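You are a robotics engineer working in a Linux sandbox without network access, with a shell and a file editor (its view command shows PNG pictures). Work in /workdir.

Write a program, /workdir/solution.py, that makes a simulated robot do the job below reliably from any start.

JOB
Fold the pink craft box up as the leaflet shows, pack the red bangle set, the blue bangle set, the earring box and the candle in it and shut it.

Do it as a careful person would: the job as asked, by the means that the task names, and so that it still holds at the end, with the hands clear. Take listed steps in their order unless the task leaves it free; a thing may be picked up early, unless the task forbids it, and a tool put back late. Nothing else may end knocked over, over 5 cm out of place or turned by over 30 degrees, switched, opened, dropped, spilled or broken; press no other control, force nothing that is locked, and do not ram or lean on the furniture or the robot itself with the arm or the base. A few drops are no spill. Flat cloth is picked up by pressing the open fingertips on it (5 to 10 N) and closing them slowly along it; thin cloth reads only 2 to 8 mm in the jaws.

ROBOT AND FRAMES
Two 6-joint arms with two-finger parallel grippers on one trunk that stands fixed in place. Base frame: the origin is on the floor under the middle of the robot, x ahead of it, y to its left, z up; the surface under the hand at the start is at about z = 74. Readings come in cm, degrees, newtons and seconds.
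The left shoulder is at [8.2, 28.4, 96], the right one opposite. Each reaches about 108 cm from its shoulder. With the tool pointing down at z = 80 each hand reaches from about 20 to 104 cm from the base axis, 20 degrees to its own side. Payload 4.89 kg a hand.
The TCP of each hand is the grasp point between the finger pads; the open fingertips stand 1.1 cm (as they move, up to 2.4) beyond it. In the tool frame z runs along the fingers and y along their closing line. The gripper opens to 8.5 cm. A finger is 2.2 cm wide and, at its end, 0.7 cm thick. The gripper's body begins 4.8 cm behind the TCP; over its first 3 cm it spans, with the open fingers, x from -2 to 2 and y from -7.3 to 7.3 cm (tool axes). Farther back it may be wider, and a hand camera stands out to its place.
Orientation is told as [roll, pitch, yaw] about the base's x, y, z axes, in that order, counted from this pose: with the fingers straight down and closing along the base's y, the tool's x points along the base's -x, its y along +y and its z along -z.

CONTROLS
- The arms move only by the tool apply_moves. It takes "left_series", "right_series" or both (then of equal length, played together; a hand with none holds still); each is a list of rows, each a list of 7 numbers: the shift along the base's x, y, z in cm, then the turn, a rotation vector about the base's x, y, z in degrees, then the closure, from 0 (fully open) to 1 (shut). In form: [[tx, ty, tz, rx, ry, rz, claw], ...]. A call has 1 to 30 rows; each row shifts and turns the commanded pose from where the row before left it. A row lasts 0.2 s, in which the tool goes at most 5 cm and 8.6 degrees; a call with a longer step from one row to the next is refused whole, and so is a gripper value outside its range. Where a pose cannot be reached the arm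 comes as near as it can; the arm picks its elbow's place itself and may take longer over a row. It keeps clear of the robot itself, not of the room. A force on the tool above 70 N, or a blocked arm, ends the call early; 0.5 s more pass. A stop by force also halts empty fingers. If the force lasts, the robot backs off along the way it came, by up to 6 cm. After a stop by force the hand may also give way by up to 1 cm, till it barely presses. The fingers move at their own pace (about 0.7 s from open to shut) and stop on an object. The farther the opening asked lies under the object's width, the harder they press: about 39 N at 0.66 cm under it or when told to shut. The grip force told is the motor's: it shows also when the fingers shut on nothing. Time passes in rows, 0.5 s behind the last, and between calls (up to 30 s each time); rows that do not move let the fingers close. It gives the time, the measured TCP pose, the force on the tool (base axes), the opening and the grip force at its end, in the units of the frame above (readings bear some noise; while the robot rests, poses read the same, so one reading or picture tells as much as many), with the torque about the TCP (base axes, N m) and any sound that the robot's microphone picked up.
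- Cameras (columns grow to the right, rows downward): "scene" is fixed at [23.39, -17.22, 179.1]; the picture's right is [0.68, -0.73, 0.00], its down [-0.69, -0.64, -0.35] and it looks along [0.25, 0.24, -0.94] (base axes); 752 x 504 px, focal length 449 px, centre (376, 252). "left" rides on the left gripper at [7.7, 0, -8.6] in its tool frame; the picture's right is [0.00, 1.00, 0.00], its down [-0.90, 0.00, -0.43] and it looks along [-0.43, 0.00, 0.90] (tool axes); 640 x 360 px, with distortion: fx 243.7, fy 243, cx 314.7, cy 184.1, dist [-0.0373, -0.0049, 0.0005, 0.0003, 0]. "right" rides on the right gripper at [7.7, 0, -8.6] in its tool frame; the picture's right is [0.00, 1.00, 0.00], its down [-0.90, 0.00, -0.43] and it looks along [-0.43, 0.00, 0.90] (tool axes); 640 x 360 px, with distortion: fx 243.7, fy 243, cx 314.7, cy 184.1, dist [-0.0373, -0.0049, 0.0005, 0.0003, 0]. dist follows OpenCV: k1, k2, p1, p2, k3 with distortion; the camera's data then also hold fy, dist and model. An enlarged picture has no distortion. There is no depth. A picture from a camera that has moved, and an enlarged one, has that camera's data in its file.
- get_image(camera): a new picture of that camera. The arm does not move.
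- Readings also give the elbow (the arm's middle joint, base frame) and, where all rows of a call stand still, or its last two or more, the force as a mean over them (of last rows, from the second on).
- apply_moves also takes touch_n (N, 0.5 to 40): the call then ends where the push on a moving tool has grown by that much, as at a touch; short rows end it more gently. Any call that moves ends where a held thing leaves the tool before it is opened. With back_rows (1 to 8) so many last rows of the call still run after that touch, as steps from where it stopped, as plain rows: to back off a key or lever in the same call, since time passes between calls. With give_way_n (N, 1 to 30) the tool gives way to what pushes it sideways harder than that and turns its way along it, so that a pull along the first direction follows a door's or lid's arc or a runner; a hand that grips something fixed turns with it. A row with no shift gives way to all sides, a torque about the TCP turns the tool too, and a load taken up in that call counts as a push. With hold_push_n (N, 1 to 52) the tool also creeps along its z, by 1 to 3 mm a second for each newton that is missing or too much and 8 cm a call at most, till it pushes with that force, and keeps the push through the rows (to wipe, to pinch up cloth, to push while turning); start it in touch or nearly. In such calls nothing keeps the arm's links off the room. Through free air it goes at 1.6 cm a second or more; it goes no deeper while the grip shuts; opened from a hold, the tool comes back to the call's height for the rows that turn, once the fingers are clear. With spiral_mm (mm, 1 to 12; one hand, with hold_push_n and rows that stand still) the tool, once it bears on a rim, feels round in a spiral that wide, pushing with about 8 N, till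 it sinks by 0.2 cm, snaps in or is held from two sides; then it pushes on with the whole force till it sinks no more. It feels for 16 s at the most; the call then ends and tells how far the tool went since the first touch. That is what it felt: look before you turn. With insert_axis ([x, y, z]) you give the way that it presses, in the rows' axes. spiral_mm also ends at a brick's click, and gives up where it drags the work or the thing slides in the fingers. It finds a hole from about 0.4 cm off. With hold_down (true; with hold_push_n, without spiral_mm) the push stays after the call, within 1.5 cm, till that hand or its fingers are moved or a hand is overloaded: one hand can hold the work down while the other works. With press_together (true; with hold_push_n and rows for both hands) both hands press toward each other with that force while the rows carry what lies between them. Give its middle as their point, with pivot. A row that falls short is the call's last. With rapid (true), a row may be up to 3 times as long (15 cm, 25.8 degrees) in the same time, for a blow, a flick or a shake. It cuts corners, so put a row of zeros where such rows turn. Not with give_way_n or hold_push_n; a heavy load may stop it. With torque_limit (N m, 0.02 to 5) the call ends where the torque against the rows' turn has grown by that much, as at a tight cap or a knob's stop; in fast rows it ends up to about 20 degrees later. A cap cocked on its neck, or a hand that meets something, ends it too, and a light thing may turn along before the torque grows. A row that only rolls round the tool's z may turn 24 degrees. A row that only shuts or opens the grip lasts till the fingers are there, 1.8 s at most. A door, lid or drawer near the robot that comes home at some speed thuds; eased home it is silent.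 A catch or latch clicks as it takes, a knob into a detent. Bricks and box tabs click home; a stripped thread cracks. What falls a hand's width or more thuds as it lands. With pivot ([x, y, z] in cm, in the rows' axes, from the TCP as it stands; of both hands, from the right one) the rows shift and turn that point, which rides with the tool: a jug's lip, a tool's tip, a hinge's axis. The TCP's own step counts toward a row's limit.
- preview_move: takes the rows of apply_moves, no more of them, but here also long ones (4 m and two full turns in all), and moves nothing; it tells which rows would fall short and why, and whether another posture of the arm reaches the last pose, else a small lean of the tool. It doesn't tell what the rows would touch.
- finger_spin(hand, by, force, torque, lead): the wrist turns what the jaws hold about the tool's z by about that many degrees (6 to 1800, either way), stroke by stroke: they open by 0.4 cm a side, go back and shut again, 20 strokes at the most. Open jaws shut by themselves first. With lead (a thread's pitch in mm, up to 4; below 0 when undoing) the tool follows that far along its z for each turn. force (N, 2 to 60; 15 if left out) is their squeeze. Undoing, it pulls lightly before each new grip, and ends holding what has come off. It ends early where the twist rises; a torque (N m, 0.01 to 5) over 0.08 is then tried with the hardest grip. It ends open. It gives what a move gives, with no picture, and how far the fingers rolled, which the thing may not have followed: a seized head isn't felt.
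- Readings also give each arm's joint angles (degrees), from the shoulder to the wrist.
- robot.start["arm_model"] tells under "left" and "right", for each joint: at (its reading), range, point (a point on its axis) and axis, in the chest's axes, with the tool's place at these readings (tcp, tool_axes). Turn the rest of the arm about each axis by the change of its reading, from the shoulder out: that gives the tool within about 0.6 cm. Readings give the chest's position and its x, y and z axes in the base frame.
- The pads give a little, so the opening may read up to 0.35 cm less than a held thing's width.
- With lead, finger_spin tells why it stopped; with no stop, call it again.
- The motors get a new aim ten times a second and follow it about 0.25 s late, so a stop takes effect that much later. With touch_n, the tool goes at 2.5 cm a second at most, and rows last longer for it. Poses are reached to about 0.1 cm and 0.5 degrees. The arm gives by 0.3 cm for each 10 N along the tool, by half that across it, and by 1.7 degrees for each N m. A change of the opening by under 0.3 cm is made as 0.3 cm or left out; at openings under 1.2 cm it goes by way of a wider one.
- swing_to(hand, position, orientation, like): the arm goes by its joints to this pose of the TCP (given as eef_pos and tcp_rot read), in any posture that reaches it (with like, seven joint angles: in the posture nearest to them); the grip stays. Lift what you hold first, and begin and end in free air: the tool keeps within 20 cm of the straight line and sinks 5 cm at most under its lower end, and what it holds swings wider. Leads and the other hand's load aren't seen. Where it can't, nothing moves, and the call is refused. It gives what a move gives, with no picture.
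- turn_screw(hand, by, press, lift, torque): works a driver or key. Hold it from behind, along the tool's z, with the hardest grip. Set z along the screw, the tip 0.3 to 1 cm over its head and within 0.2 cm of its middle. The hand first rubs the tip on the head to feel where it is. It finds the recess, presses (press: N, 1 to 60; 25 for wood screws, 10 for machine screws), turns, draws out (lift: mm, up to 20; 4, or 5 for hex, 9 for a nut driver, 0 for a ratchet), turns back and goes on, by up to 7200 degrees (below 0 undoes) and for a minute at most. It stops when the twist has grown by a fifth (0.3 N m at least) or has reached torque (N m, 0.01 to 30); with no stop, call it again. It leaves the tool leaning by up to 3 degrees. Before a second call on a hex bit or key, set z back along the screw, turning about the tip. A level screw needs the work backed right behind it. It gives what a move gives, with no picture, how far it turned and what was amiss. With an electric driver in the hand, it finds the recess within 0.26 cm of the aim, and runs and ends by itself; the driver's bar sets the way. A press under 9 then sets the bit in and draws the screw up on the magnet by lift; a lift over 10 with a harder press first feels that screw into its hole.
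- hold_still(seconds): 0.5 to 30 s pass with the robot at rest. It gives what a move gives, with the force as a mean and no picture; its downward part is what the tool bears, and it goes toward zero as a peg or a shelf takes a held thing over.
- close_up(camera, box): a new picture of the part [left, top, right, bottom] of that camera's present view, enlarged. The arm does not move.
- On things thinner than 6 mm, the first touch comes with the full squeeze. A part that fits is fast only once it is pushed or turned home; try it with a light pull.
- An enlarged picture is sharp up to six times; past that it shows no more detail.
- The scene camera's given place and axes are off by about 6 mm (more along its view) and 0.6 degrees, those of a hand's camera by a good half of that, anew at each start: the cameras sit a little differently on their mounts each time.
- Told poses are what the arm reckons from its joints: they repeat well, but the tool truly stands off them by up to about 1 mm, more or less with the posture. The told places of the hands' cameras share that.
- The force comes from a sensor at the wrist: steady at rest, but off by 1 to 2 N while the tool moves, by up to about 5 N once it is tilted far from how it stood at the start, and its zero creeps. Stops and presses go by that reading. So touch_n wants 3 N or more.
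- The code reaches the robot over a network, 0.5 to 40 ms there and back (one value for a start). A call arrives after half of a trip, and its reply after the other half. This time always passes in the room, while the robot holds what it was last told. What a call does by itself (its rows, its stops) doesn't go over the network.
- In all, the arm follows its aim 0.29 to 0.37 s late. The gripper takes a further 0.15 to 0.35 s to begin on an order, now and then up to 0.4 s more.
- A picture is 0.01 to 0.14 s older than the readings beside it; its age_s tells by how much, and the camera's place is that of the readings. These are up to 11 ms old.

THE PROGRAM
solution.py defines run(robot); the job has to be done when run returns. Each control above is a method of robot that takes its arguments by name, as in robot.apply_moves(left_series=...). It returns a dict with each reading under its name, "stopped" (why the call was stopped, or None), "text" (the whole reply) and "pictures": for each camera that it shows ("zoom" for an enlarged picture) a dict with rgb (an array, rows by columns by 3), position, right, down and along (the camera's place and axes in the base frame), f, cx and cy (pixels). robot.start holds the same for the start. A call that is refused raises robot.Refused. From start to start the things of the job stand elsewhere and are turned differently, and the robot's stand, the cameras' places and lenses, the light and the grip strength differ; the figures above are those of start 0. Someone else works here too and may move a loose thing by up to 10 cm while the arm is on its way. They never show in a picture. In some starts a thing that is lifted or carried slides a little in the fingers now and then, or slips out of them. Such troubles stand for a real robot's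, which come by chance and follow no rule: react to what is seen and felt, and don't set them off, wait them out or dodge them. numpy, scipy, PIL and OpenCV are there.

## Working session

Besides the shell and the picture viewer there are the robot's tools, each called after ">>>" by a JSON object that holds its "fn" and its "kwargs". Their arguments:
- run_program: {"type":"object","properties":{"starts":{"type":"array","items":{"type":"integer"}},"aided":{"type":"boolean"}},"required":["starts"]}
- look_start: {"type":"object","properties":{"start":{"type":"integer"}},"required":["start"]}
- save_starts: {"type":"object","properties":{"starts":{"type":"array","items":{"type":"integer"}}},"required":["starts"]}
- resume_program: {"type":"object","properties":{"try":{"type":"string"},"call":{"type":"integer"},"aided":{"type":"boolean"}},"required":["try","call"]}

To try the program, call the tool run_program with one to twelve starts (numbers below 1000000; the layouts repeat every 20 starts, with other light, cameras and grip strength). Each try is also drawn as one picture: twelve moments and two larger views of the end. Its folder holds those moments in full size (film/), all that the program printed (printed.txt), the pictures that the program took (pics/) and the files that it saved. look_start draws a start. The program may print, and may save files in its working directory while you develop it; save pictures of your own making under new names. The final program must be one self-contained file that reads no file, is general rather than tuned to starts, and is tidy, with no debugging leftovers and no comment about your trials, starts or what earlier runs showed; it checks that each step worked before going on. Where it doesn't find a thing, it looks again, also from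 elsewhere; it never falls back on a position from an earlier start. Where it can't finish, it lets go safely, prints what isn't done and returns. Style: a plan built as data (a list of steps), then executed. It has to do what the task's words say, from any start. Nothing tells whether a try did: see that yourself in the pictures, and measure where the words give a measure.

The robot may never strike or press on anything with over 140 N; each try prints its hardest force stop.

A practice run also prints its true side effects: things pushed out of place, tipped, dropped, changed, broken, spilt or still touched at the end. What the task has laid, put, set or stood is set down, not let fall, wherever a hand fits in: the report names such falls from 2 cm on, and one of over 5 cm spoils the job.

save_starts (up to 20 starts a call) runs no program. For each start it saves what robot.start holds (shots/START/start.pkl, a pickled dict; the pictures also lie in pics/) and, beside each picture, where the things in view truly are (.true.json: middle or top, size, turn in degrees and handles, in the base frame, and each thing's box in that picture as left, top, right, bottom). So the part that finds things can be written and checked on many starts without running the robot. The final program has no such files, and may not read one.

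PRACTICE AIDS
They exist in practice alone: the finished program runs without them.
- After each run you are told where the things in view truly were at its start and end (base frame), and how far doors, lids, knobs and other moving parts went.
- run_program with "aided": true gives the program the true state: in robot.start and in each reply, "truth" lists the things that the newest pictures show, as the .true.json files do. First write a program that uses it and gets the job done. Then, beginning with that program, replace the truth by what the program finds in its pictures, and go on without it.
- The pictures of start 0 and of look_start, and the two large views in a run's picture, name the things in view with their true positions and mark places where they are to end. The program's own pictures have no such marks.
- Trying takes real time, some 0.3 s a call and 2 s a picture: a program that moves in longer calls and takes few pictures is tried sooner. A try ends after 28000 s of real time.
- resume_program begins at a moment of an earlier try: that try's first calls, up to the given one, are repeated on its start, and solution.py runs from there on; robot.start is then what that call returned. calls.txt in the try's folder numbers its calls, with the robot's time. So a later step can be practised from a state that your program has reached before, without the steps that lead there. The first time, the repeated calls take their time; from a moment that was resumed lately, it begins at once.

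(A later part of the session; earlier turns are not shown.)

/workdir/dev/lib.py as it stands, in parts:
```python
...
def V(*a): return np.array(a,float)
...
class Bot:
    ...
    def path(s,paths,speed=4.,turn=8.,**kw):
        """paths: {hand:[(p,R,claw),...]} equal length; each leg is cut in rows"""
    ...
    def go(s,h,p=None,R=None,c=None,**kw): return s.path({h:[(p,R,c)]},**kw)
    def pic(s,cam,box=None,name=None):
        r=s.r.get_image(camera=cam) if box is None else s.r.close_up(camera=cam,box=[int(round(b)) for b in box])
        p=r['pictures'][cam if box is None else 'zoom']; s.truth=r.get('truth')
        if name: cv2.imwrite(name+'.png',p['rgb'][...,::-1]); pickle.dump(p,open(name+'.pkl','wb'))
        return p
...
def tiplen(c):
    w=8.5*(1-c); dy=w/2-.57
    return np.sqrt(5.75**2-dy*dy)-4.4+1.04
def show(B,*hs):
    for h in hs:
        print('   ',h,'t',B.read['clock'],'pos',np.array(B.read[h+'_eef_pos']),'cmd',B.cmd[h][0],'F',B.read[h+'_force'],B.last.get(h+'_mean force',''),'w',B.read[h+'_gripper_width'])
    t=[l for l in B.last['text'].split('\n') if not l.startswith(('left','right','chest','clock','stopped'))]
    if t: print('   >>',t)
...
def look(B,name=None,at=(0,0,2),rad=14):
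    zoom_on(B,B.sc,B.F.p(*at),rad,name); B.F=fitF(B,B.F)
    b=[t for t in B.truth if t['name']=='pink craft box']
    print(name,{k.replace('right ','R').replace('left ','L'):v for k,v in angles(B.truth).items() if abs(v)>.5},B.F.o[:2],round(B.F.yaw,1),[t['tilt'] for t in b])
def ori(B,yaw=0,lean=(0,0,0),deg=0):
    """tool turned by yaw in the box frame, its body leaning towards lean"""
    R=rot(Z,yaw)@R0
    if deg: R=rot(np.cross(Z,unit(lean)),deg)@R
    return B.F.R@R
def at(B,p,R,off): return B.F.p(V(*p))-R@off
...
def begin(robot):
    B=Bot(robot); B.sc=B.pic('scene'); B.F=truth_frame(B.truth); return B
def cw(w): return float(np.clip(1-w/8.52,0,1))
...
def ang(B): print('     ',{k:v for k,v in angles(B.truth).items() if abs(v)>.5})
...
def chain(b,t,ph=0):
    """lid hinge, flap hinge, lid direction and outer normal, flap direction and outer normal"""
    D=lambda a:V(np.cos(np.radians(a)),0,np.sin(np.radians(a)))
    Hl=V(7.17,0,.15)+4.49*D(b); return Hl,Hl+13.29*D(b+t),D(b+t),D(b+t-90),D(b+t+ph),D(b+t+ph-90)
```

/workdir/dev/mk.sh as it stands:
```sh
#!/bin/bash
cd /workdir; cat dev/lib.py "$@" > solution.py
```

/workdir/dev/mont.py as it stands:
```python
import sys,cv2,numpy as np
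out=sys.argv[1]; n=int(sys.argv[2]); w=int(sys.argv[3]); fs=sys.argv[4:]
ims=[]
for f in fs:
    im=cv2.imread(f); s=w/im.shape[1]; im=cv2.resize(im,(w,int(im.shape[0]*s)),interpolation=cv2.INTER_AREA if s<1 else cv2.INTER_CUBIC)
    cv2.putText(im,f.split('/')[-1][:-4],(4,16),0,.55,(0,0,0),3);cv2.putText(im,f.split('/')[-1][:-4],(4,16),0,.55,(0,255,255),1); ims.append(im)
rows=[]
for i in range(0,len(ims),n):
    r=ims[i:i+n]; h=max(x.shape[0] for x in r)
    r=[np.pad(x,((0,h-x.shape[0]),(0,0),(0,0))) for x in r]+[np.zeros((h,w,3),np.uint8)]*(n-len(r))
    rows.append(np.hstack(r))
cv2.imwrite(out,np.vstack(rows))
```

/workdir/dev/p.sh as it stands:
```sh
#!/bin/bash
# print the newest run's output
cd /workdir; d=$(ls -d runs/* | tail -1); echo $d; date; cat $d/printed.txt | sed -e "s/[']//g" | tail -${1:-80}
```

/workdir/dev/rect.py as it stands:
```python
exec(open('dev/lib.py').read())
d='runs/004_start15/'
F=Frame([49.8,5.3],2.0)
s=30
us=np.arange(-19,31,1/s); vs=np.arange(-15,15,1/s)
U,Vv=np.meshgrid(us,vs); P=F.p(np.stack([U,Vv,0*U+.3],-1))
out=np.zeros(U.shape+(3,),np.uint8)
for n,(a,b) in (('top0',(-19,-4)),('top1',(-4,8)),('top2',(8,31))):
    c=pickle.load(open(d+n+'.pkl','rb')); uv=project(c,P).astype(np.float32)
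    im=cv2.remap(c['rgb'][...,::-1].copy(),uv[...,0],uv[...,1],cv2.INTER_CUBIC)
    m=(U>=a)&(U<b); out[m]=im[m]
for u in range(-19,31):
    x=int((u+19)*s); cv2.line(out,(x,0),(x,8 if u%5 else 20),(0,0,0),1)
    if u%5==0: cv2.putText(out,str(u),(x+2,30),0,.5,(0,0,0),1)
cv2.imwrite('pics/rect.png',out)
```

View /workdir/runs/026_start5/end.png

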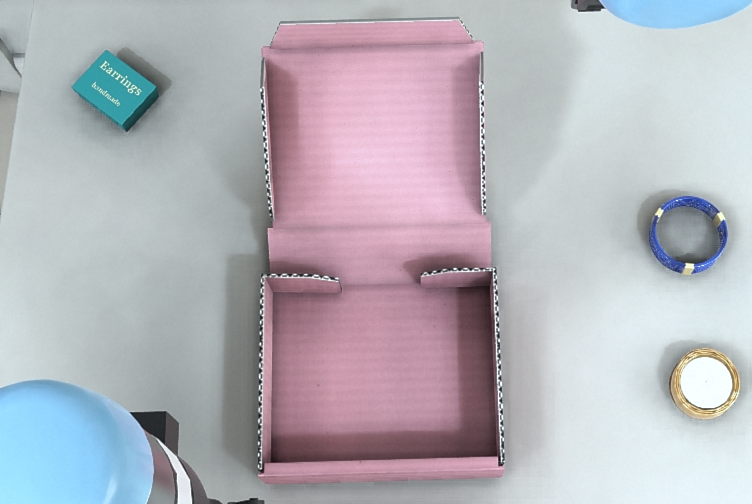

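```bash
cd /workdir; cat > dev/e13.py <<'EOF'
def run(robot):
    B=begin(robot); look(B,at=(5,0,2))
    A,S='right','left'
    Rs=ori(B,0,(-1,0,0),20); so=V(0,0,tiplen(0)); xs=np.sign(B.F.R[:,0]@Rs[:,0]); so=so+V(xs*1.1,0,0)
    B.go(S,at(B,(-8.5,0,9),Rs,so),Rs,0); B.go(S,at(B,(-8.2,0,2),Rs,so),speed=2); B.go(S,at(B,(-7.4,0,2),Rs,so),speed=.5); show(B,S)
    w=6.; c=cw(w)
    def PA(b,t,s,lam,gap=0):
        R=ori(B,90,(1,0,0),lam); side=np.sign(B.F.R[:,0]@R[:,1]); off=V(0,-side*(w/2+.7),tiplen(c))
        Hl,Hf,d,n,df,nf=chain(b,t)
        p=Hl+s*d+(.15+gap)*n
        if b+t<85:
            p=Hf+V(.15+gap,0,0)-2*V(np.sin(np.radians(lam)),0,np.cos(np.radians(lam)))+V(.4,0,0)
        return at(B,p,R,off),R,c
    p,R,_=PA(35,0,11.5,15,1.5); B.go(A,p+V(0,0,7),R,c); B.go(A,p,speed=2)
    K=np.array([(35,0,11.5,15),(70,20,11.2,15),(82,35,9,18),(86,55,6.5,26),(88,70,5.5,33)],float)
    def seg(i,n=6): return [PA(*(K[i]+(K[i+1]-K[i])*k/n)) for k in range(1,n+1)]
    for i in range(4):
        B.path({A:seg(i)},speed=1.5); show(B,A); look(B,f'c{i}',at=(0,0,4)); B.pic(S,name=f's{i}'); ang(B)
    P=[(at(B,(-8.6,0,5),Rs,so),None,None),(at(B,(-8.3,0,7.0),Rs,so),None,None)]
    B.path({S:P},speed=1); look(B,'b0',at=(0,0,4)); B.pic(S,name='sb0')
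    B.path({S:[(at(B,(-7.1,0,7.0),Rs,so),None,None),(at(B,(-5.5,0,6.3),Rs,so),None,None)]},speed=.5); show(B,S); look(B,'b1',at=(0,0,4)); B.pic(S,name='sb1')
    B.go(A,*PA(89,77,5.5,26),speed=.3,turn=2); show(B,A,S); look(B,'d0',at=(0,0,4)); B.pic(S,name='sd0')
    B.go(S,at(B,(-9,0,7.5),Rs,so),speed=1); B.go(S,at(B,(-8.2,0,2),Rs,so),speed=2); B.go(S,at(B,(-7.4,0,2),Rs,so),speed=.5); B.pic(S,name='sd1'); ang(B)
    B.go(A,*PA(90,90,5.5,12),speed=.3,turn=2); show(B,A,S); look(B,'d2',at=(0,0,4)); B.pic(S,name='sd2')
    B.go(A,B.cmd[A][0]+V(.5,0,3),speed=.5); look(B,'free',at=(0,0,4)); B.pic(S,name='sfree'); ang(B)
    B.r.hold_still(seconds=5); look(B,'free2',at=(0,0,4)); B.pic(S,name='sfree2'); ang(B)
EOF
sh dev/mk.sh dev/e13.py
```

```text
(no output)
```

>>> {"fn": "resume_program", "kwargs": {"try": "runs/026_start5", "call": 375, "aided": true}}

```text
start 5: the program ran to its end; ended at 546 s after 41 calls; force stops 0; side effects: craft box front is still touched; craft box lid is still touched; picture: runs/027_start5/film.png
truly, at the start (base frame, cm): pink craft box middle [49.8, -9.0, 74.1], turned -87.0 degrees; bangle set middle [35.6, 11.1, 74.9], turned -89.0 degrees; pink craft box inside top [50.0, -9.0, 74.3], turned -87.0 degrees; bangle set middle [57.1, -31.7, 74.9], turned 58.0 degrees; earring box middle [67.0, 12.1, 74.9], turned -125.0 degrees; candle middle [45.9, -32.7, 74.9], turned 6.0 degrees; pearl coil middle [60.6, -48.4, 74.5], turned 170.0 degrees; pink craft box left back ear middle [58.5, 1.9, 74.1], turned to 0.0 degrees (shut 90.0, open 0.0); pink craft box left lid wing middle [67.8, 1.4, 74.1], turned to 0.0 degrees (shut 90.0, open 0.0); pearl coil middle [54.0, -48.4, 74.5], turned 40.0 degrees; pink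 craft box left side middle [49.2, 1.4, 74.1], turned to 0.0 degrees (shut 90.0, open 0.0); pearl coil middle [60.6, -55.0, 74.5], turned -80.0 degrees; pearl coil middle [54.0, -55.0, 74.5], turned -150.0 degrees; pearl coil middle [47.4, -48.4, 74.5], turned 110.0 degrees; pink craft box right back ear middle [59.8, -18.8, 74.1], turned to 0.0 degrees (shut 90.0, open 0.0); pink craft box back wall middle [59.2, -8.5, 74.1], turned to -0.0 degrees (shut 90.0, open 0.0)
truly, at the end (base frame, cm): pink craft box middle [45.4, -9.5, 74.1], turned -86.0 degrees; bangle set middle [35.6, 11.1, 74.9], turned -89.0 degrees; bangle set middle [57.1, -31.7, 74.9], turned 58.0 degrees; earring box middle [67.0, 12.1, 74.9], turned -125.0 degrees; candle middle [45.9, -32.7, 74.9], turned 6.0 degrees; pink craft box front wall middle [38.3, -10.0, 76.4], turned to 89.3 degrees (shut 90.0, open 0.0); pink craft box inner wall middle [39.0, -9.9, 76.4], turned to 88.9 degrees (shut 90.0, open 0.0); pink craft box wall top middle [38.6, -10.0, 78.7], turned to 90.2 degrees (shut 90.0, open 0.0); pink craft box lid middle [47.2, -9.4, 81.9], turned to 66.5 degrees (shut 90.0, open 0.0); pink craft box right front ear middle [39.0, -15.3, 76.4], turned to 89.6 degrees (shut 90.0, open 0.0); pink craft box back wall middle [52.8, -9.1, 76.4], turned to 84.3 degrees (shut 90.0, open 0.0); pink craft box lid flap middle [39.8, -9.9, 84.3], turned to 56.0 degrees (shut 90.0, open 0.0); pink craft box right back ear middle [52.6, -14.7, 76.4], turned to 89.4 degrees (shut 90.0, open 0.0); pink craft box left back ear middle [51.9, -3.5, 76.4], turned to 89.4 degrees (shut 90.0, open 0.0); pink craft box right lid wing middle [46.7, -17.1, 80.5], turned to 92.8 degrees (shut 90.0,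 open 0.0); pink craft box left lid wing middle [45.7, -1.9, 80.5], turned to 93.8 degrees (shut 90.0, open 0.0)
truly, parts that move: pink craft box left back ear turns from 90 (shut) to 0 (open) degrees: 0 at the start, 0 to 92.3 on the way, 89.4 at the end; pink craft box left lid wing turns from 90 (shut) to 0 (open) degrees: 0 at the start, 0 to 96.6 on the way, 93.8 at the end; pink craft box left side turns from 90 (shut) to 0 (open) degrees: 0 at the start, 0 to 89.3 on the way, 89.2 at the end; pink craft box right back ear turns from 90 (shut) to 0 (open) degrees: 0 at the start, 0 to 90.5 on the way, 89.4 at the end; pink craft box back wall turns from 90 (shut) to 0 (open) degrees: -0 at the start, -0.2 to 90.6 on the way, 84.3 at the end; pink craft box lid turns from 90 (shut) to 0 (open) degrees: 0 at the start, 0 to 85.6 on the way, 66.5 at the end; pink craft box right lid wing turns from 90 (shut) to 0 (open) degrees: 6.5 at the start, 6.5 to 171.9 on the way, 92.8 at the end; pink craft box lid flap turns from 90 (shut) to 0 (open) degrees: 66.5 at the start, 37.8 to 112.5 on the way, 56 at the end
.0, 'right front ear': 89.6, 'lid flap': 65.0, 'right back ear': 90.4, 'left back ear': 92.0, 'right lid wing': 93.1}
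b0 {'lid flap': 65.0, 'wall top': 90.3, 'back wall': 90.6, 'lid': 67.1, 'front wall': 89.3, 'inner wall': 88.8, 'Rback ear': 90.4, 'Lback ear': 92.0, 'Lfront ear': 89.6, 'Rfront ear': 89.6} [45.47 -9.53] 3.6 [0]
    left t 530.3 pos [38.54 -9.96 80.88] cmd [38.58 -9.97 80.92] F [-1.8, -0.4, -0.6]  w 8.47
b1 {'wall top': 90.3, 'lid flap': 106.2, 'back wall': 90.6, 'front wall': 89.3, 'inner wall': 88.8, 'lid': 64.9, 'Rfront ear': 89.6, 'Rback ear': 90.4, 'Lback ear': 92.0, 'Rlid wing': 93.1} [45.47 -9.53] 3.6 [0]
    right t 531.9 pos [51.62 -9.19 80.49] cmd [51.54 -9.15 80.16] F [2.5, 2.2, 6.8]  w 6.08
    left t 531.9 pos [38.57 -9.96 80.87] cmd [38.58 -9.97 80.92] F [-1.9, -0.4, -0.8]  w 8.47
d0 {'lid flap': 112.5, 'wall top': 90.3, 'back wall': 90.6, 'front wall': 89.3, 'inner wall': 88.8, 'lid': 71.7, 'Rfront ear': 89.6, 'Rback ear': 90.5, 'Lback ear': 92.0, 'Rlid wing': 93.1} [45.47 -9.53] 3.6 [0]
      {'front wall': 89.3, 'inner wall': 88.8, 'wall top': 90.3, 'back wall': 90.6, 'lid flap': 66.9, 'lid': 75.3, 'right front ear': 89.6, 'right back ear': 90.5, 'left back ear': 92.0, 'right lid wing': 93.1}
    right t 537.6 pos [51.13 -9.17 80.4 ] cmd [51.13 -9.18 79.83] F [-1.8, -1.3, 14.9]  w 6.29
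    left t 537.6 pos [ 36.62 -10.03  76.65] cmd [ 36.69 -10.09  76.62] F [-2.5, -0.6, -0.1]  w 8.51
d2 {'front wall': 89.4, 'inner wall': 88.9, 'wall top': 90.2, 'lid flap': 54.9, 'back wall': 86.4, 'lid': 85.2, 'Lfront ear': 89.6, 'Rfront ear': 89.6, 'Rback ear': 89.3, 'Lback ear': 89.3} [45.6 -9.5] 4.0 [0]
free {'front wall': 89.3, 'inner wall': 88.9, 'wall top': 90.2, 'lid': 66.5, 'Lfront ear': 89.6, 'Rfront ear': 89.6, 'back wall': 84.4, 'lid flap': 56.0, 'Rback ear': 89.4, 'Lback ear': 89.4} [45.43 -9.53] 3.6 [0]
      {'front wall': 89.3, 'inner wall': 88.9, 'wall top': 90.2, 'lid': 66.5, 'left front ear': 89.6, 'right front ear': 89.6, 'back wall': 84.4, 'lid flap': 56.0, 'right back ear': 89.4, 'left back ear': 89.4}
free2 {'front wall': 89.3, 'inner wall': 88.9, 'wall top': 90.2, 'lid': 66.5, 'Rfront ear': 89.6, 'back wall': 84.3, 'lid flap': 56.0, 'Rback ear': 89.4, 'Lback ear': 89.4, 'Rlid wing': 92.8} [45.43 -9.53] 3.6 [0]
      {'front wall': 89.3, 'inner wall': 88.9, 'wall top': 90.2, 'lid': 66.5, 'right front ear': 89.6, 'back wall': 84.3, 'lid flap': 56.0, 'right back ear': 89.4, 'left back ear': 89.4, 'right lid wing': 92.8}
```

```bash
cd /workdir; sh dev/p.sh 60 | cut -c1-260; cd runs/027_start5; python ../../dev/mont.py /tmp/m.png 4 480 c0.png c1.png c2.png c3.png b1.png d0.png d2.png free2.png s2.png s3.png sb1.png sd0.png sd1.png sd2.png sfree2.png
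```

```text
runs/027_start5
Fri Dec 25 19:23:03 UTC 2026
None {Lfront ear: 89.6, wall top: 90.3, Rlid wing: 93.1, Lside: 89.2, lid flap: 54.7, front wall: 89.3, inner wall: 88.8, Rfront ear: 89.6, Lback ear: 92.3} [45.52 -9.56] 3.6 [0]
    left t 513.5 pos [ 36.72 -10.12  76.6 ] cmd [ 36.74 -10.11  76.62] F [-0.1, -0.3, 0.3]  w 8.47
    right t 520.3 pos [58.38 -8.85 90.44] cmd [58.41 -8.75 90.4 ] F [1.3, 0.9, 0.1]  w 6.0
no fit
c0 {front wall: 89.3, inner wall: 88.8, wall top: 90.3, Lfront ear: 89.6, Rfront ear: 89.6, lid: 5.9, lid flap: 65.0, Rlid wing: 93.1, Llid wing: 93.8, Lside: 89.2} [45.52 -9.56] 3.6 [3]
      {front wall: 89.3, inner wall: 88.8, wall top: 90.3, left front ear: 89.6, right front ear: 89.6, lid: 5.9, lid flap: 65.0, right lid wing: 93.1, left lid wing: 93.8, left side: 89.2}
    right t 522.2 pos [53.4  -9.16 87.36] cmd [53.44 -9.06 87.3 ] F [1.3, 0.7, 1.2]  w 6.0
c1 {front wall: 89.4, inner wall: 88.8, wall top: 90.3, lid: 21.8, Rfront ear: 89.6, lid flap: 65.0, Rlid wing: 93.1, Llid wing: 93.8, back wall: 90.6, Rside: 89.2} [45.43 -9.57] 3.5 [0]
      {front wall: 89.4, inner wall: 88.8, wall top: 90.3, lid: 21.8, right front ear: 89.6, lid flap: 65.0, right lid wing: 93.1, left lid wing: 93.8, back wall: 90.6, right side: 89.2}
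    right t 524.2 pos [52.08 -9.26 83.03] cmd [52.08 -9.16 82.88] F [0.4, 1.1, 2.2]  w 6.0
c2 {front wall: 89.4, inner wall: 88.8, wall top: 90.3, lid: 47.1, Rfront ear: 89.6, Lfront ear: 89.6, back wall: 90.6, Rback ear: 90.4, Lback ear: 92.0, Rlid wing: 93.1} [45.43 -9.53] 3.6 [0]
      {front wall: 89.4, inner wall: 88.8, wall top: 90.3, lid: 47.1, right front ear: 89.6, left front ear: 89.6, back wall: 90.6, right back ear: 90.4, left back ear: 92.0, right lid wing: 93.1}
    right t 526.1 pos [51.79 -9.18 80.52] cmd [51.82 -9.13 80.38] F [0.8, 0.7, 2.6]  w 6.04
c3 {front wall: 89.3, inner wall: 88.8, wall top: 90.3, back wall: 90.6, lid: 66.8, Rfront ear: 89.6, lid flap: 65.0, Rback ear: 90.4, Lback ear: 92.0, Rlid wing: 93.1} [45.47 -9.53] 3.6 [0]
      {front wall: 89.3, inner wall: 88.8, wall top: 90.3, back wall: 90.6, lid: 67.0, right front ear: 89.6, lid flap: 65.0, right back ear: 90.4, left back ear: 92.0, right lid wing: 93.1}
b0 {lid flap: 65.0, wall top: 90.3, back wall: 90.6, lid: 67.1, front wall: 89.3, inner wall: 88.8, Rback ear: 90.4, Lback ear: 92.0, Lfront ear: 89.6, Rfront ear: 89.6} [45.47 -9.53] 3.6 [0]
    left t 530.3 pos [38.54 -9.96 80.88] cmd [38.58 -9.97 80.92] F [-1.8, -0.4, -0.6]  w 8.47
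b1 {wall top: 90.3, lid flap: 106.2, back wall: 90.6, front wall: 89.3, inner wall: 88.8, lid: 64.9, Rfront ear: 89.6, Rback ear: 90.4, Lback ear: 92.0, Rlid wing: 93.1} [45.47 -9.53] 3.6 [0]
    right t 531.9 pos [51.62 -9.19 80.49] cmd [51.54 -9.15 80.16] F [2.5, 2.2, 6.8]  w 6.08
    left t 531.9 pos [38.57 -9.96 80.87] cmd [38.58 -9.97 80.92] F [-1.9, -0.4, -0.8]  w 8.47
d0 {lid flap: 112.5, wall top: 90.3, back wall: 90.6, front wall: 89.3, inner wall: 88.8, lid: 71.7, Rfront ear: 89.6, Rback ear: 90.5, Lback ear: 92.0, Rlid wing: 93.1} [45.47 -9.53] 3.6 [0]
      {front wall: 89.3, inner wall: 88.8, wall top: 90.3, back wall: 90.6, lid flap: 66.9, lid: 75.3, right front ear: 89.6, right back ear: 90.5, left back ear: 92.0, right lid wing: 93.1}
    right t 537.6 pos [51.13 -9.17 80.4 ] cmd [51.13 -9.18 79.83] F [-1.8, -1.3, 14.9]  w 6.29
    left t 537.6 pos [ 36.62 -10.03  76.65] cmd [ 36.69 -10.09  76.62] F [-2.5, -0.6, -0.1]  w 8.51
d2 {front wall: 89.4, inner wall: 88.9, wall top: 90.2, lid flap: 54.9, back wall: 86.4, lid: 85.2, Lfront ear: 89.6, Rfront ear: 89.6, Rback ear: 89.3, Lback ear: 89.3} [45.6 -9.5] 4.0 [0]
free {front wall: 89.3, inner wall: 88.9, wall top: 90.2, lid: 66.5, Lfront ear: 89.6, Rfront ear: 89.6, back wall: 84.4, lid flap: 56.0, Rback ear: 89.4, Lback ear: 89.4} [45.43 -9.53] 3.6 [0]
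      {front wall: 89.3, inner wall: 88.9, wall top: 90.2, lid: 66.5, left front ear: 89.6, right front ear: 89.6, back wall: 84.4, lid flap: 56.0, right back ear: 89.4, left back ear: 89.4}
free2 {front wall: 89.3, inner wall: 88.9, wall top: 90.2, lid: 66.5, Rfront ear: 89.6, back wall: 84.3, lid flap: 56.0, Rback ear: 89.4, Lback ear: 89.4, Rlid wing: 92.8} [45.43 -9.53] 3.6 [0]
      {front wall: 89.3, inner wall: 88.9, wall top: 90.2, lid: 66.5, right front ear: 89.6, back wall: 84.3, lid flap: 56.0, right back ear: 89.4, left back ear: 89.4, right lid wing: 92.8}
```

View /tmp/m.png

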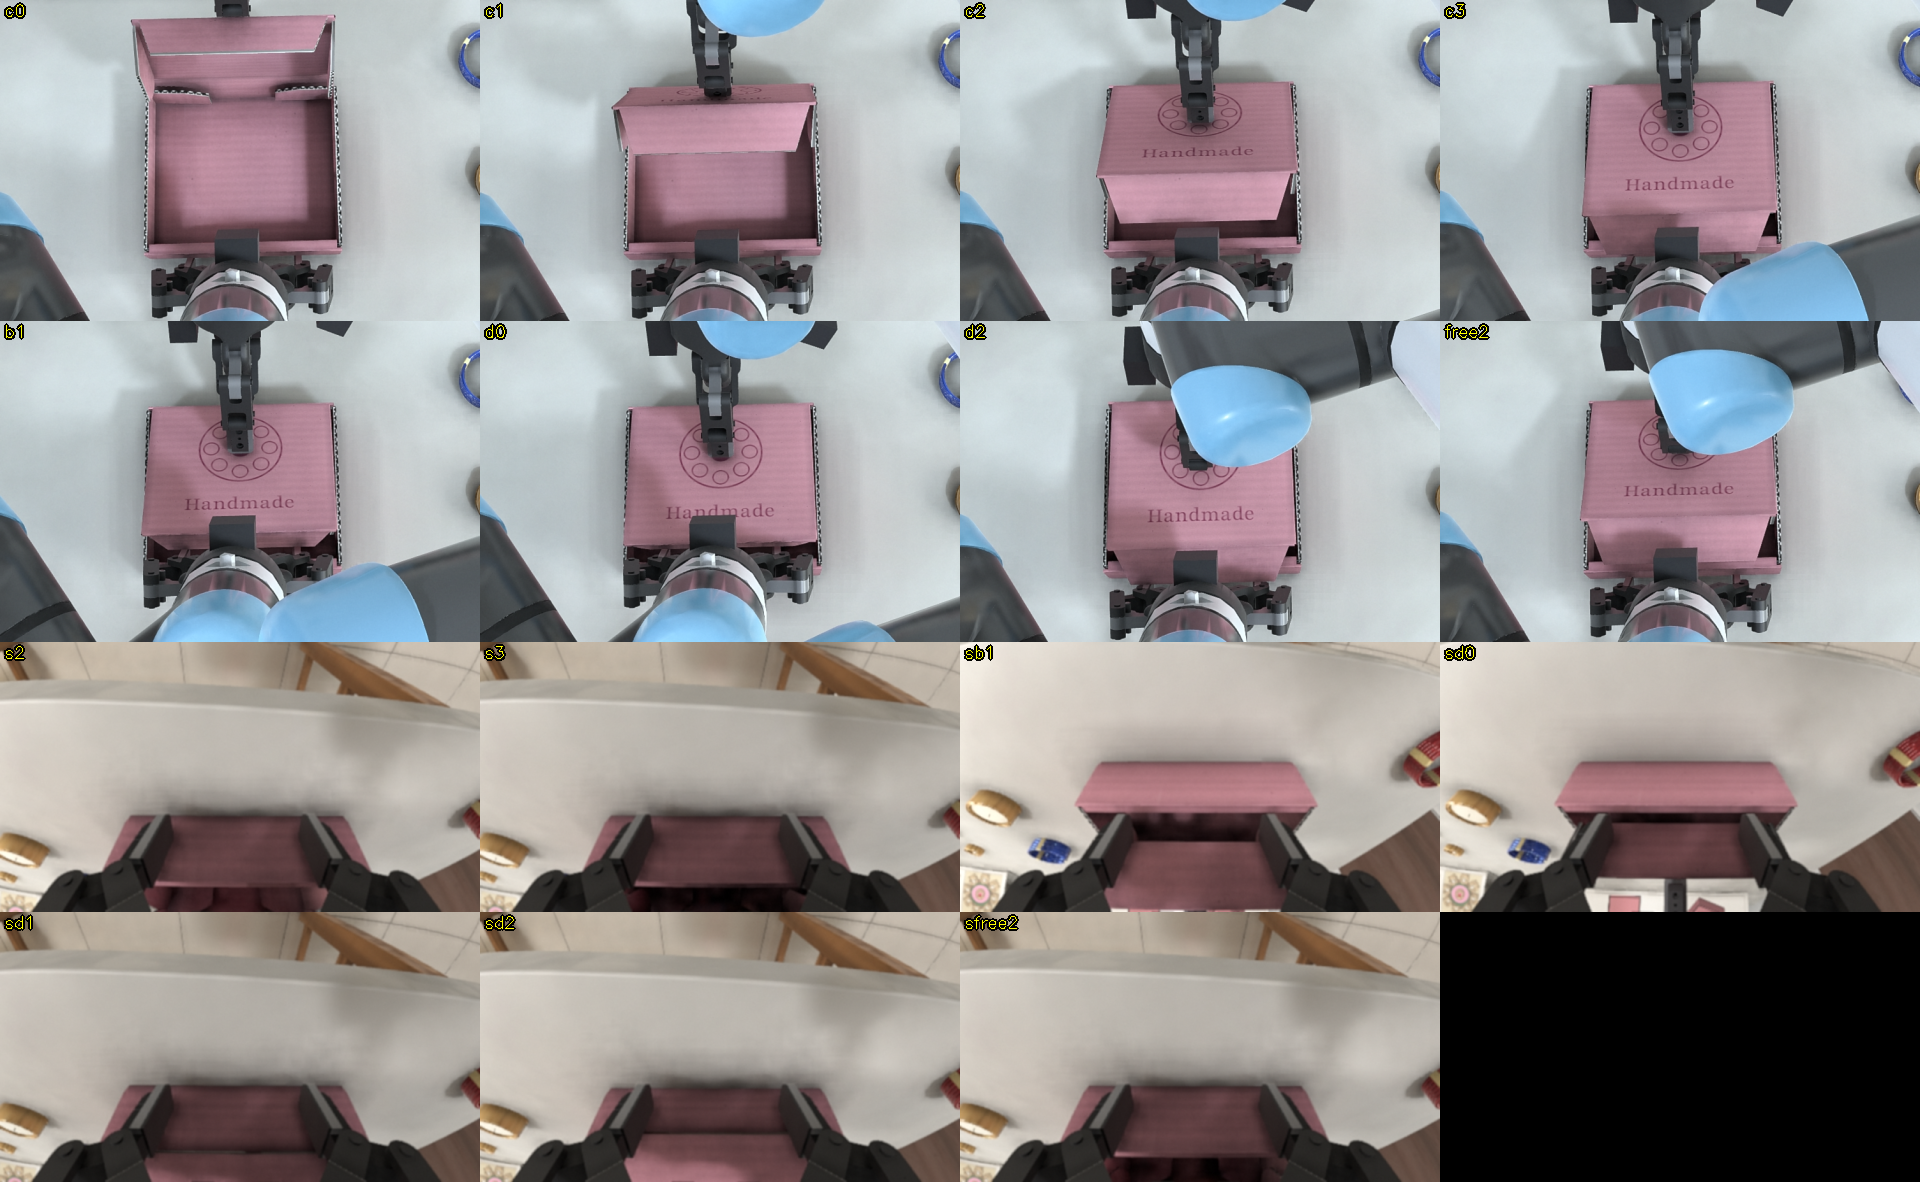

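```bash
cd /workdir; sed -n '374,420p' runs/027_start5/calls.txt | tr '\n' ';'
```

```text
374 508.0 s apply_moves;375 509.6 s apply_moves;376 509.6 s get_image;377 509.6 s close_up;378 511.1 s apply_moves;379 512.5 s apply_moves;380 513.5 s apply_moves;381 515.7 s apply_moves;382 517.1 s apply_moves;383 520.3 s apply_moves;384 520.3 s close_up;385 520.4 s get_image;386 522.2 s apply_moves;387 522.2 s close_up;388 522.3 s get_image;389 524.2 s apply_moves;390 524.2 s close_up;391 524.3 s get_image;392 526.1 s apply_moves;393 526.1 s close_up;394 526.2 s get_image;395 528.2 s apply_moves;396 528.2 s close_up;397 528.3 s get_image;398 530.3 s apply_moves;399 530.4 s close_up;400 530.4 s get_image;401 531.9 s apply_moves;402 531.9 s close_up;403 532.0 s get_image;404 533.4 s apply_moves;405 534.6 s apply_moves;406 535.6 s apply_moves;407 535.6 s get_image;408 537.6 s apply_moves;409 537.6 s close_up;410 537.7 s get_image;411 539.8 s apply_moves;412 539.8 s close_up;413 539.9 s get_image;414 545.4 s hold_still;415 545.4 s close_up;416 545.5 s get_image;
```

```bash
cd /workdir; cat > dev/e14.py <<'EOF'
def run(robot):
    B=begin(robot); look(B,at=(0,0,2))
    A,S='right','left'
    Rs=ori(B,0,(-1,0,0),20); so=V(0,0,tiplen(0)); xs=np.sign(B.F.R[:,0]@Rs[:,0]); so=so+V(xs*1.1,0,0)
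    w=6.; c=cw(w); B.claw[A]=c
    def PA(b,t,s,lam,gap=0):
        R=ori(B,90,(1,0,0),lam); side=np.sign(B.F.R[:,0]@R[:,1]); off=V(0,-side*(w/2+.7),tiplen(c))
        Hl,Hf,d,n,df,nf=chain(b,t)
        return at(B,Hl+s*d+(.15+gap)*n,R,off),R,c
    def PS(t,ph,r=2.):
        Hl,Hf,d,n,df,nf=chain(90,t,ph); return at(B,Hf+r*df+.15*nf,Rs,so),Rs,0
    B.path({S:[(at(B,(-8.3,0,8.3),Rs,so),Rs,0)]+[PS(67,ph) for ph in (65,80,90,102)]},speed=.5); show(B,S); B.pic(S,name='sb1'); ang(B)
    B.path({S:[PS(t,102) for t in (70,73,76,78.5)],A:[PA(88,t+4,5.5,90-t+11) for t in (70,73,76,78.5)]},speed=.4); show(B,A,S); B.pic(S,name='sd0'); ang(B)
    B.go(S,at(B,(-9,0,5.6),Rs,so),speed=.5); B.go(S,at(B,(-8.2,0,2),Rs,so),speed=2); B.go(S,at(B,(-7.4,0,2),Rs,so),speed=.5); B.pic(S,name='sd1'); ang(B); look(B,'d1',at=(0,0,4))
    B.go(A,*PA(88,88,5.5,15),speed=.3,turn=2); show(B,A,S);  B.pic(S,name='sd2'); ang(B)
    B.go(A,*PA(88,93,5.5,12),speed=.3,turn=2); show(B,A,S); look(B,'d2',at=(0,0,4)); B.pic(S,name='sd3')
    B.go(A,B.cmd[A][0]+V(.5,0,6),speed=.5); look(B,'free',at=(0,0,4)); B.pic(S,name='sfree'); ang(B)
    B.r.hold_still(seconds=5); look(B,'free2',at=(0,0,4)); B.pic(S,name='sfree2'); ang(B)
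EOF
sh dev/mk.sh dev/e14.py
```

```text
(no output)
```

>>> {"fn": "resume_program", "kwargs": {"try": "runs/027_start5", "call": 396, "aided": true}}

```text
start 5: the program ran to its end; ended at 549 s after 22 calls; force stops 0; side effects: none; picture: runs/028_start5/film.png
truly, at the start (base frame, cm): pink craft box middle [49.8, -9.0, 74.1], turned -87.0 degrees; bangle set middle [35.6, 11.1, 74.9], turned -89.0 degrees; pink craft box inside top [50.0, -9.0, 74.3], turned -87.0 degrees; bangle set middle [57.1, -31.7, 74.9], turned 58.0 degrees; earring box middle [67.0, 12.1, 74.9], turned -125.0 degrees; candle middle [45.9, -32.7, 74.9], turned 6.0 degrees; pearl coil middle [60.6, -48.4, 74.5], turned 170.0 degrees; pink craft box left back ear middle [58.5, 1.9, 74.1], turned to 0.0 degrees (shut 90.0, open 0.0); pink craft box left lid wing middle [67.8, 1.4, 74.1], turned to 0.0 degrees (shut 90.0, open 0.0); pearl coil middle [54.0, -48.4, 74.5], turned 40.0 degrees; pink craft box left side middle [49.2, 1.4, 74.1], turned to 0.0 degrees (shut 90.0, open 0.0); pearl coil middle [60.6, -55.0, 74.5], turned -80.0 degrees; pearl coil middle [54.0, -55.0, 74.5], turned -150.0 degrees; pearl coil middle [47.4, -48.4, 74.5], turned 110.0 degrees; pink craft box right back ear middle [59.8, -18.8, 74.1], turned to 0.0 degrees (shut 90.0, open 0.0); pink craft box back wall middle [59.2, -8.5, 74.1], turned to -0.0 degrees (shut 90.0, open 0.0)
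truly, at the end (base frame, cm): pink craft box middle [45.5, -9.5, 74.1], turned -86.0 degrees; bangle set middle [35.6, 11.1, 74.9], turned -89.0 degrees; pink craft box inside top [45.6, -9.5, 74.3], turned -86.0 degrees; bangle set middle [57.1, -31.7, 74.9], turned 58.0 degrees; earring box middle [67.0, 12.1, 74.9], turned -125.0 degrees; candle middle [45.9, -32.7, 74.9], turned 6.0 degrees; pink craft box front wall middle [38.3, -10.0, 76.4], turned to 89.3 degrees (shut 90.0, open 0.0); pink craft box inner wall middle [39.0, -9.9, 76.4], turned to 88.8 degrees (shut 90.0, open 0.0); pink craft box lid flap middle [39.5, -9.9, 76.7], turned to 86.1 degrees (shut 90.0, open 0.0); pink craft box wall top middle [38.6, -10.0, 78.7], turned to 90.3 degrees (shut 90.0, open 0.0); pink craft box right front ear middle [39.0, -15.3, 76.4], turned to 89.6 degrees (shut 90.0, open 0.0); pink craft box lid middle [46.2, -9.5, 78.6], turned to 93.5 degrees (shut 90.0, open 0.0); pink craft box back wall middle [52.7, -9.1, 76.4], turned to 87.3 degrees (shut 90.0, open 0.0); pink craft box left back ear middle [51.9, -3.5, 76.4], turned to 89.8 degrees (shut 90.0, open 0.0); pink craft box left lid wing middle [45.4, -1.9, 76.9], turned to 93.8 degrees (shut 90.0, open 0.0); pink craft box left side middle [45.0, -1.4, 76.4], turned to 89.4 degrees (shut 90.0, open 0.0)
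truly, parts that move: pink craft box left back ear turns from 90 (shut) to 0 (open) degrees: 0 at the start, 0 to 92.3 on the way, 89.8 at the end; pink craft box left lid wing turns from 90 (shut) to 0 (open) degrees: 0 at the start, 0 to 93.8 on the way, 93.8 at the end; pink craft box left side turns from 90 (shut) to 0 (open) degrees: 0 at the start, 0 to 89.4 on the way, 89.4 at the end; pink craft box right back ear turns from 90 (shut) to 0 (open) degrees: 0 at the start, 0 to 90.9 on the way, 89.8 at the end; pink craft box back wall turns from 90 (shut) to 0 (open) degrees: -0 at the start, -0 to 90.6 on the way, 87.3 at the end; pink craft box wall top turns from 90 (shut) to 0 (open) degrees: 90.3 at the start, 90.3 to 90.3 on the way, 90.3 at the end; pink craft box right lid wing turns from 90 (shut) to 0 (open) degrees: 93.1 at the start, 93.1 to 93.1 on the way, 93.1 at the end; pink craft box lid flap turns from 90 (shut) to 0 (open) degrees: 54.7 at the start, 54.7 to 96.8 on the way, 86.1 at the end
right front ear': 89.6}
    right t 533.4 pos [51.58 -9.19 80.07] cmd [51.51 -9.15 79.99] F [2.0, 1.2, 4.3]  w 6.04
    left t 533.4 pos [ 38.04 -10.    79.92] cmd [ 38.1  -10.    79.91] F [-2.5, 0.2, -0.5]  w 8.47
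      {'wall top': 90.3, 'lid flap': 94.4, 'front wall': 89.3, 'inner wall': 88.8, 'back wall': 87.7, 'lid': 82.9, 'left front ear': 89.6, 'right front ear': 89.6, 'right back ear': 90.4, 'left back ear': 92.0}
      {'front wall': 89.3, 'inner wall': 88.8, 'wall top': 90.3, 'lid flap': 93.2, 'back wall': 88.2, 'lid': 83.6, 'left front ear': 89.6, 'right front ear': 89.6, 'right back ear': 90.3, 'left back ear': 92.0}
d1 {'front wall': 89.3, 'inner wall': 88.8, 'wall top': 90.3, 'lid flap': 93.2, 'back wall': 88.2, 'lid': 83.6, 'Lfront ear': 89.6, 'Rfront ear': 89.6, 'Rback ear': 90.3, 'Lback ear': 92.0} [45.47 -9.53] 3.6 [0]
    right t 539.2 pos [51.37 -9.19 79.99] cmd [51.36 -9.16 80.  ] F [0.6, 0.3, 1.6]  w 6.0
    left t 539.2 pos [ 36.72 -10.03  76.7 ] cmd [ 36.69 -10.09  76.62] F [-0.6, -0.8, 0.9]  w 8.47
      {'front wall': 89.3, 'inner wall': 88.8, 'wall top': 90.3, 'lid flap': 89.1, 'back wall': 87.6, 'lid': 90.1, 'left front ear': 89.6, 'right front ear': 89.6, 'right back ear': 90.3, 'left back ear': 92.0}
    right t 540.2 pos [51.29 -9.18 79.83] cmd [51.28 -9.17 79.74] F [0.4, 0.1, 3.6]  w 6.04
    left t 540.2 pos [ 36.72 -10.02  76.7 ] cmd [ 36.69 -10.09  76.62] F [-0.1, -0.4, 0.2]  w 8.47
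d2 {'front wall': 89.4, 'inner wall': 88.8, 'lid flap': 86.5, 'wall top': 90.3, 'back wall': 87.9, 'lid': 93.3, 'Lfront ear': 89.6, 'Rfront ear': 89.6, 'Rback ear': 90.9, 'Lback ear': 91.1} [45.47 -9.53] 3.6 [0]
free {'front wall': 89.3, 'inner wall': 88.8, 'lid flap': 86.1, 'wall top': 90.3, 'Rfront ear': 89.6, 'lid': 93.5, 'back wall': 87.3, 'Rback ear': 89.8, 'Lback ear': 89.8, 'Llid wing': 93.8} [45.47 -9.53] 3.6 [0]
      {'front wall': 89.3, 'inner wall': 88.8, 'lid flap': 86.1, 'wall top': 90.3, 'right front ear': 89.6, 'lid': 93.5, 'back wall': 87.3, 'right back ear': 89.8, 'left back ear': 89.8, 'left lid wing': 93.8}
free2 {'front wall': 89.3, 'inner wall': 88.8, 'lid flap': 86.1, 'wall top': 90.3, 'Rfront ear': 89.6, 'lid': 93.5, 'back wall': 87.3, 'Rback ear': 89.8, 'Lback ear': 89.8, 'Llid wing': 93.8} [45.47 -9.53] 3.6 [0]
      {'front wall': 89.3, 'inner wall': 88.8, 'lid flap': 86.1, 'wall top': 90.3, 'right front ear': 89.6, 'lid': 93.5, 'back wall': 87.3, 'right back ear': 89.8, 'left back ear': 89.8, 'left lid wing': 93.8}
```

```bash
cd /workdir; sh dev/p.sh 60 | cut -c1-260
```

```text
runs/028_start5
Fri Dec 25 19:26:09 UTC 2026
None {lid flap: 65.0, wall top: 90.3, back wall: 90.6, lid: 67.1, front wall: 89.3, inner wall: 88.8, Rback ear: 90.4, Lback ear: 92.0, Lfront ear: 89.6, Rfront ear: 89.6} [45.47 -9.53] 3.6 [0]
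    left t 531.2 pos [38.45 -9.97 82.58] cmd [38.49 -9.97 82.52] F [-2.6, 0.4, 0.5]  w 8.51
      {lid flap: 96.8, wall top: 90.3, back wall: 87.9, lid: 70.5, front wall: 89.3, inner wall: 88.8, right back ear: 90.4, left back ear: 92.0, left front ear: 89.6, right front ear: 89.6}
    right t 533.4 pos [51.58 -9.19 80.07] cmd [51.51 -9.15 79.99] F [2.0, 1.2, 4.3]  w 6.04
    left t 533.4 pos [ 38.04 -10.    79.92] cmd [ 38.1  -10.    79.91] F [-2.5, 0.2, -0.5]  w 8.47
      {wall top: 90.3, lid flap: 94.4, front wall: 89.3, inner wall: 88.8, back wall: 87.7, lid: 82.9, left front ear: 89.6, right front ear: 89.6, right back ear: 90.4, left back ear: 92.0}
      {front wall: 89.3, inner wall: 88.8, wall top: 90.3, lid flap: 93.2, back wall: 88.2, lid: 83.6, left front ear: 89.6, right front ear: 89.6, right back ear: 90.3, left back ear: 92.0}
d1 {front wall: 89.3, inner wall: 88.8, wall top: 90.3, lid flap: 93.2, back wall: 88.2, lid: 83.6, Lfront ear: 89.6, Rfront ear: 89.6, Rback ear: 90.3, Lback ear: 92.0} [45.47 -9.53] 3.6 [0]
    right t 539.2 pos [51.37 -9.19 79.99] cmd [51.36 -9.16 80.  ] F [0.6, 0.3, 1.6]  w 6.0
    left t 539.2 pos [ 36.72 -10.03  76.7 ] cmd [ 36.69 -10.09  76.62] F [-0.6, -0.8, 0.9]  w 8.47
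      {front wall: 89.3, inner wall: 88.8, wall top: 90.3, lid flap: 89.1, back wall: 87.6, lid: 90.1, left front ear: 89.6, right front ear: 89.6, right back ear: 90.3, left back ear: 92.0}
    right t 540.2 pos [51.29 -9.18 79.83] cmd [51.28 -9.17 79.74] F [0.4, 0.1, 3.6]  w 6.04
    left t 540.2 pos [ 36.72 -10.02  76.7 ] cmd [ 36.69 -10.09  76.62] F [-0.1, -0.4, 0.2]  w 8.47
d2 {front wall: 89.4, inner wall: 88.8, lid flap: 86.5, wall top: 90.3, back wall: 87.9, lid: 93.3, Lfront ear: 89.6, Rfront ear: 89.6, Rback ear: 90.9, Lback ear: 91.1} [45.47 -9.53] 3.6 [0]
free {front wall: 89.3, inner wall: 88.8, lid flap: 86.1, wall top: 90.3, Rfront ear: 89.6, lid: 93.5, back wall: 87.3, Rback ear: 89.8, Lback ear: 89.8, Llid wing: 93.8} [45.47 -9.53] 3.6 [0]
      {front wall: 89.3, inner wall: 88.8, lid flap: 86.1, wall top: 90.3, right front ear: 89.6, lid: 93.5, back wall: 87.3, right back ear: 89.8, left back ear: 89.8, left lid wing: 93.8}
free2 {front wall: 89.3, inner wall: 88.8, lid flap: 86.1, wall top: 90.3, Rfront ear: 89.6, lid: 93.5, back wall: 87.3, Rback ear: 89.8, Lback ear: 89.8, Llid wing: 93.8} [45.47 -9.53] 3.6 [0]
      {front wall: 89.3, inner wall: 88.8, lid flap: 86.1, wall top: 90.3, right front ear: 89.6, lid: 93.5, back wall: 87.3, right back ear: 89.8, left back ear: 89.8, left lid wing: 93.8}
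```

```bash
cd /workdir; cat rect.py | head -40; python - <<'EOF'
import pickle,numpy as np,json
np.set_printoptions(precision=2,suppress=True,linewidth=200)
s=pickle.load(open('shots/0/start.pkl','rb'))
print(s.keys())
import pprint; pprint.pprint(s['arm_model'],width=200,compact=True)
for i in range(20):
    s=pickle.load(open(f'shots/{i}/start.pkl','rb')); c=s['pictures']['scene']
    print(i,np.array(c['position']),np.array(c['along']),round(c['f']),c['rgb'].shape[:2],s['left_eef_pos'],s['left_tcp_rot'],s['right_eef_pos'],s['chest position'])
EOF
```

```text
import cv2,json,numpy as np,glob
# rectify leaflet
d='runs/003_start0/'
im=cv2.imread(d+'z0.png')
ims=[cv2.imread(d+f'z{i}.png') for i in range(6)]
top=np.hstack([ims[1],ims[2]]);bot=np.hstack([ims[3],ims[4]])
cv2.imwrite('pics/leaf.png',np.vstack([top,bot]))
dict_keys(['stopped', 'text', 'clock', 'left_eef_pos', 'left_tcp_rot', 'left_force', 'left_ft_torque', 'left_gripper_width', 'left_finger_force', 'left_joint angles', 'left_elbow', 'right_eef_pos', 'right_tcp_rot', 'right_force', 'right_ft_torque', 'right_gripper_width', 'right_finger_force', 'right_joint angles', 'right_elbow', 'chest position', 'chest axes', 'pictures', 'arm_model'])
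{'left': {'at': [-9.27, 19.97, 0.0, 79.73, 99.7, 90.02, -9.27],
          'axis': [[0.0, 0.0, -1.0], [-0.1611, 0.9869, 0.0], [0.0, 0.0, 0.0], [-0.1611, 0.9869, 0.0], [0.1611, -0.9869, 0.0], [0.9869, 0.1611, 0.0], [0.0, -0.0004, 1.0]],
          'point': [[6.0, 42.0, 0.0], [8.22, 28.38, 0.0], [8.22, 28.38, 0.0], [20.44, 43.65, 39.95], [58.57, 49.87, 33.34], [60.62, 37.34, 33.34], [70.49, 38.95, 23.34]],
          'range': [[-170.0, 170.0], [-95.0, 112.0], [0.0, 0.0], [2.0, 164.0], [-66.0, 273.0], [-170.0, 170.0], [-175.0, 175.0]],
          'slides': [False, False, False, False, False, False, False],
          'tcp': [70.49, 38.96, 9.14],
          'tool_axes': [[-1.0, 0.0, 0.0], [0.0, 1.0, 0.0004], [0.0, 0.0004, -1.0]]},
 'right': {'at': [13.71, 5.67, 0.0, 98.46, 104.11, 90.02, 13.72],
           'axis': [[0.0, 0.0, 1.0], [-0.2371, 0.9715, 0.0], [0.0, 0.0, 0.0], [-0.2371, 0.9715, 0.0], [0.2371, -0.9715, 0.0], [-0.9715, -0.2371, 0.0003], [-0.0002, -0.0005, -1.0]],
           'point': [[6.0, -42.0, 0.0], [2.73, -28.59, 0.0], [2.73, -28.59, 0.0], [9.91, -40.33, 42.29], [46.84, -31.31, 32.72], [43.83, -18.98, 32.72], [53.54, -16.61, 22.72]],
           'range': [[-170.0, 170.0], [-95.0, 112.0], [0.0, 0.0], [2.0, 164.0], [-66.0, 273.0], [-170.0, 170.0], [-175.0, 175.0]],
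           'slides': [False, False, False, False, False, False, False],
           'tcp': [53.54, -16.62, 8.52],
           'tool_axes': [[-1.0, 0.0002, 0.0002], [0.0002, 1.0, -0.0005], [-0.0002, -0.0005, -1.0]]}}
0 [ 23.39 -17.22 179.1 ] [ 0.25  0.24 -0.94] 449 (504, 752) [70.48, 38.95, 105.13] [0.0, 0.0, 0.0] [53.54, -16.62, 104.53] [0.0, -0.02, 96.0]
1 [-46.27  17.44 212.73] [ 0.62 -0.11 -0.78] 692 (504, 752) [60.82, 30.03, 105.38] [0.0, -0.1, 0.0] [61.56, -21.99, 98.27] [-0.01, -0.01, 96.01]
2 [  5.12 -97.59 157.18] [ 0.36  0.73 -0.58] 692 (504, 752) [52.65, 19.26, 100.87] [0.0, 0.0, 0.0] [60.13, -25.16, 108.13] [-0.01, -0.01, 96.0]
3 [ 35.07   7.09 176.85] [ 0.07 -0.09 -0.99] 580 (504, 752) [57.69, 32.62, 100.08] [0.0, 0.0, 0.0] [59.01, -17.53, 107.52] [0.01, -0.01, 96.04]
4 [ 74.81 -61.79 153.26] [-0.2   0.65 -0.74] 593 (504, 752) [54.11, 24.68, 101.26] [0.0, 0.0, 0.0] [50.71, -23.84, 108.16] [0.03, -0.01, 95.99]
5 [ 25.92 -15.1  169.58] [ 0.32  0.01 -0.95] 582 (504, 752) [59.66, 12.08, 104.12] [0.0, -0.1, 0.0] [64.18, -38.33, 104.02] [-0.0, 0.0, 96.01]
6 [ 20.63  74.98 133.23] [ 0.28 -0.78 -0.55] 614 (504, 752) [63.81, 23.73, 103.51] [0.0, 0.0, 0.0] [55.53, -20.88, 98.16] [-0.01, -0.0, 96.0]
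7 [ 27.46 -56.58 137.31] [ 0.18  0.79 -0.59] 575 (504, 752) [56.84, 48.94, 104.45] [0.0, 0.0, 0.0] [55.88, -4.86, 107.83] [0.02, 0.0, 95.99]
8 [ 36.87  -7.4  173.74] [ 0.07  0.2  -0.98] 434 (504, 752) [51.1, 30.08, 98.96] [0.0, 0.0, 0.0] [53.9, -15.38, 107.88] [-0.01, -0.0, 96.02]
9 [ 15.45 -74.58 133.55] [ 0.37  0.77 -0.52] 692 (504, 752) [54.98, 22.67, 97.35] [-0.1, 0.0, 0.0] [60.47, -35.59, 97.19] [0.01, 0.02, 96.0]
10 [ 19.99 -18.11 173.42] [ 0.27  0.09 -0.96] 583 (504, 752) [53.73, 15.92, 105.34] [0.0, 0.0, 0.0] [56.37, -34.23, 98.03] [-0.01, -0.01, 96.01]
11 [ 36.06  16.7  174.92] [ 0.15 -0.17 -0.97] 404 (504, 752) [57.61, 26.37, 100.29] [0.0, 0.0, 0.1] [67.03, -31.71, 97.95] [0.01, -0.0, 96.01]
12 [ 17.44  67.32 132.05] [ 0.31 -0.78 -0.54] 636 (504, 752) [59.53, 19.92, 100.03] [0.0, 0.0, -0.1] [69.06, -24.88, 103.57] [0.01, -0.01, 96.01]
13 [ 33.8  -10.36 175.88] [ 0.18  0.08 -0.98] 568 (504, 752) [54.63, 12.65, 100.08] [0.0, 0.0, -0.1] [53.71, -33.4, 103.42] [0.01, 0.01, 96.0]
14 [ 10.77   6.43 170.96] [ 0.36 -0.03 -0.93] 551 (504, 752) [64.52, 36.22, 97.66] [-0.1, 0.0, 0.0] [63.02, -16.76, 104.37] [-0.01, -0.02, 96.0]
15 [ 12.25  68.34 140.38] [ 0.42 -0.67 -0.61] 692 (504, 752) [60.43, 31.95, 104.77] [0.0, 0.0, 0.0] [57.76, -16.59, 102.43] [-0.01, 0.01, 95.99]
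16 [ 20.48  69.8  131.9 ] [ 0.32 -0.77 -0.55] 605 (504, 752) [50.66, 24.0, 106.61] [0.0, 0.0, 0.0] [61.09, -14.18, 100.31] [-0.01, 0.0, 95.99]
17 [  5.23  46.09 135.57] [ 0.47 -0.59 -0.65] 613 (504, 752) [55.41, 8.55, 104.55] [0.0, 0.0, 0.1] [52.02, -37.75, 98.21] [0.01, 0.01, 95.99]
18 [  9.36  74.54 139.1 ] [ 0.35 -0.73 -0.58] 599 (504, 752) [62.26, 38.52, 106.27] [0.0, 0.0, 0.0] [53.55, -16.69, 108.04] [-0.01, -0.0, 95.99]
19 [103.65 -91.48 159.95] [-0.39  0.71 -0.59] 692 (504, 752) [63.35, 20.8, 102.04] [0.0, 0.0, 0.0] [52.69, -19.05, 105.72] [-0.01, -0.01, 96.0]
```

```bash
cd /workdir; ls shots/0/pics; python - <<'EOF'
import cv2,glob
fs=[sorted(glob.glob(f'shots/{i}/pics/*scene.png'))[0] for i in range(20)]
import numpy as np
ims=[cv2.resize(cv2.imread(f),(400,268),interpolation=cv2.INTER_AREA) for f in fs]
for i,im in enumerate(ims): cv2.putText(im,str(i),(5,20),0,.7,(0,255,255),2)
cv2.imwrite('/tmp/m.png',np.vstack([np.hstack(ims[r*5:r*5+5]) for r in range(4)]))
EOF
```

```text
000_left.json
000_left.png
000_left.true.json
000_right.json
000_right.png
000_right.true.json
000_scene.json
000_scene.png
000_scene.true.json
```

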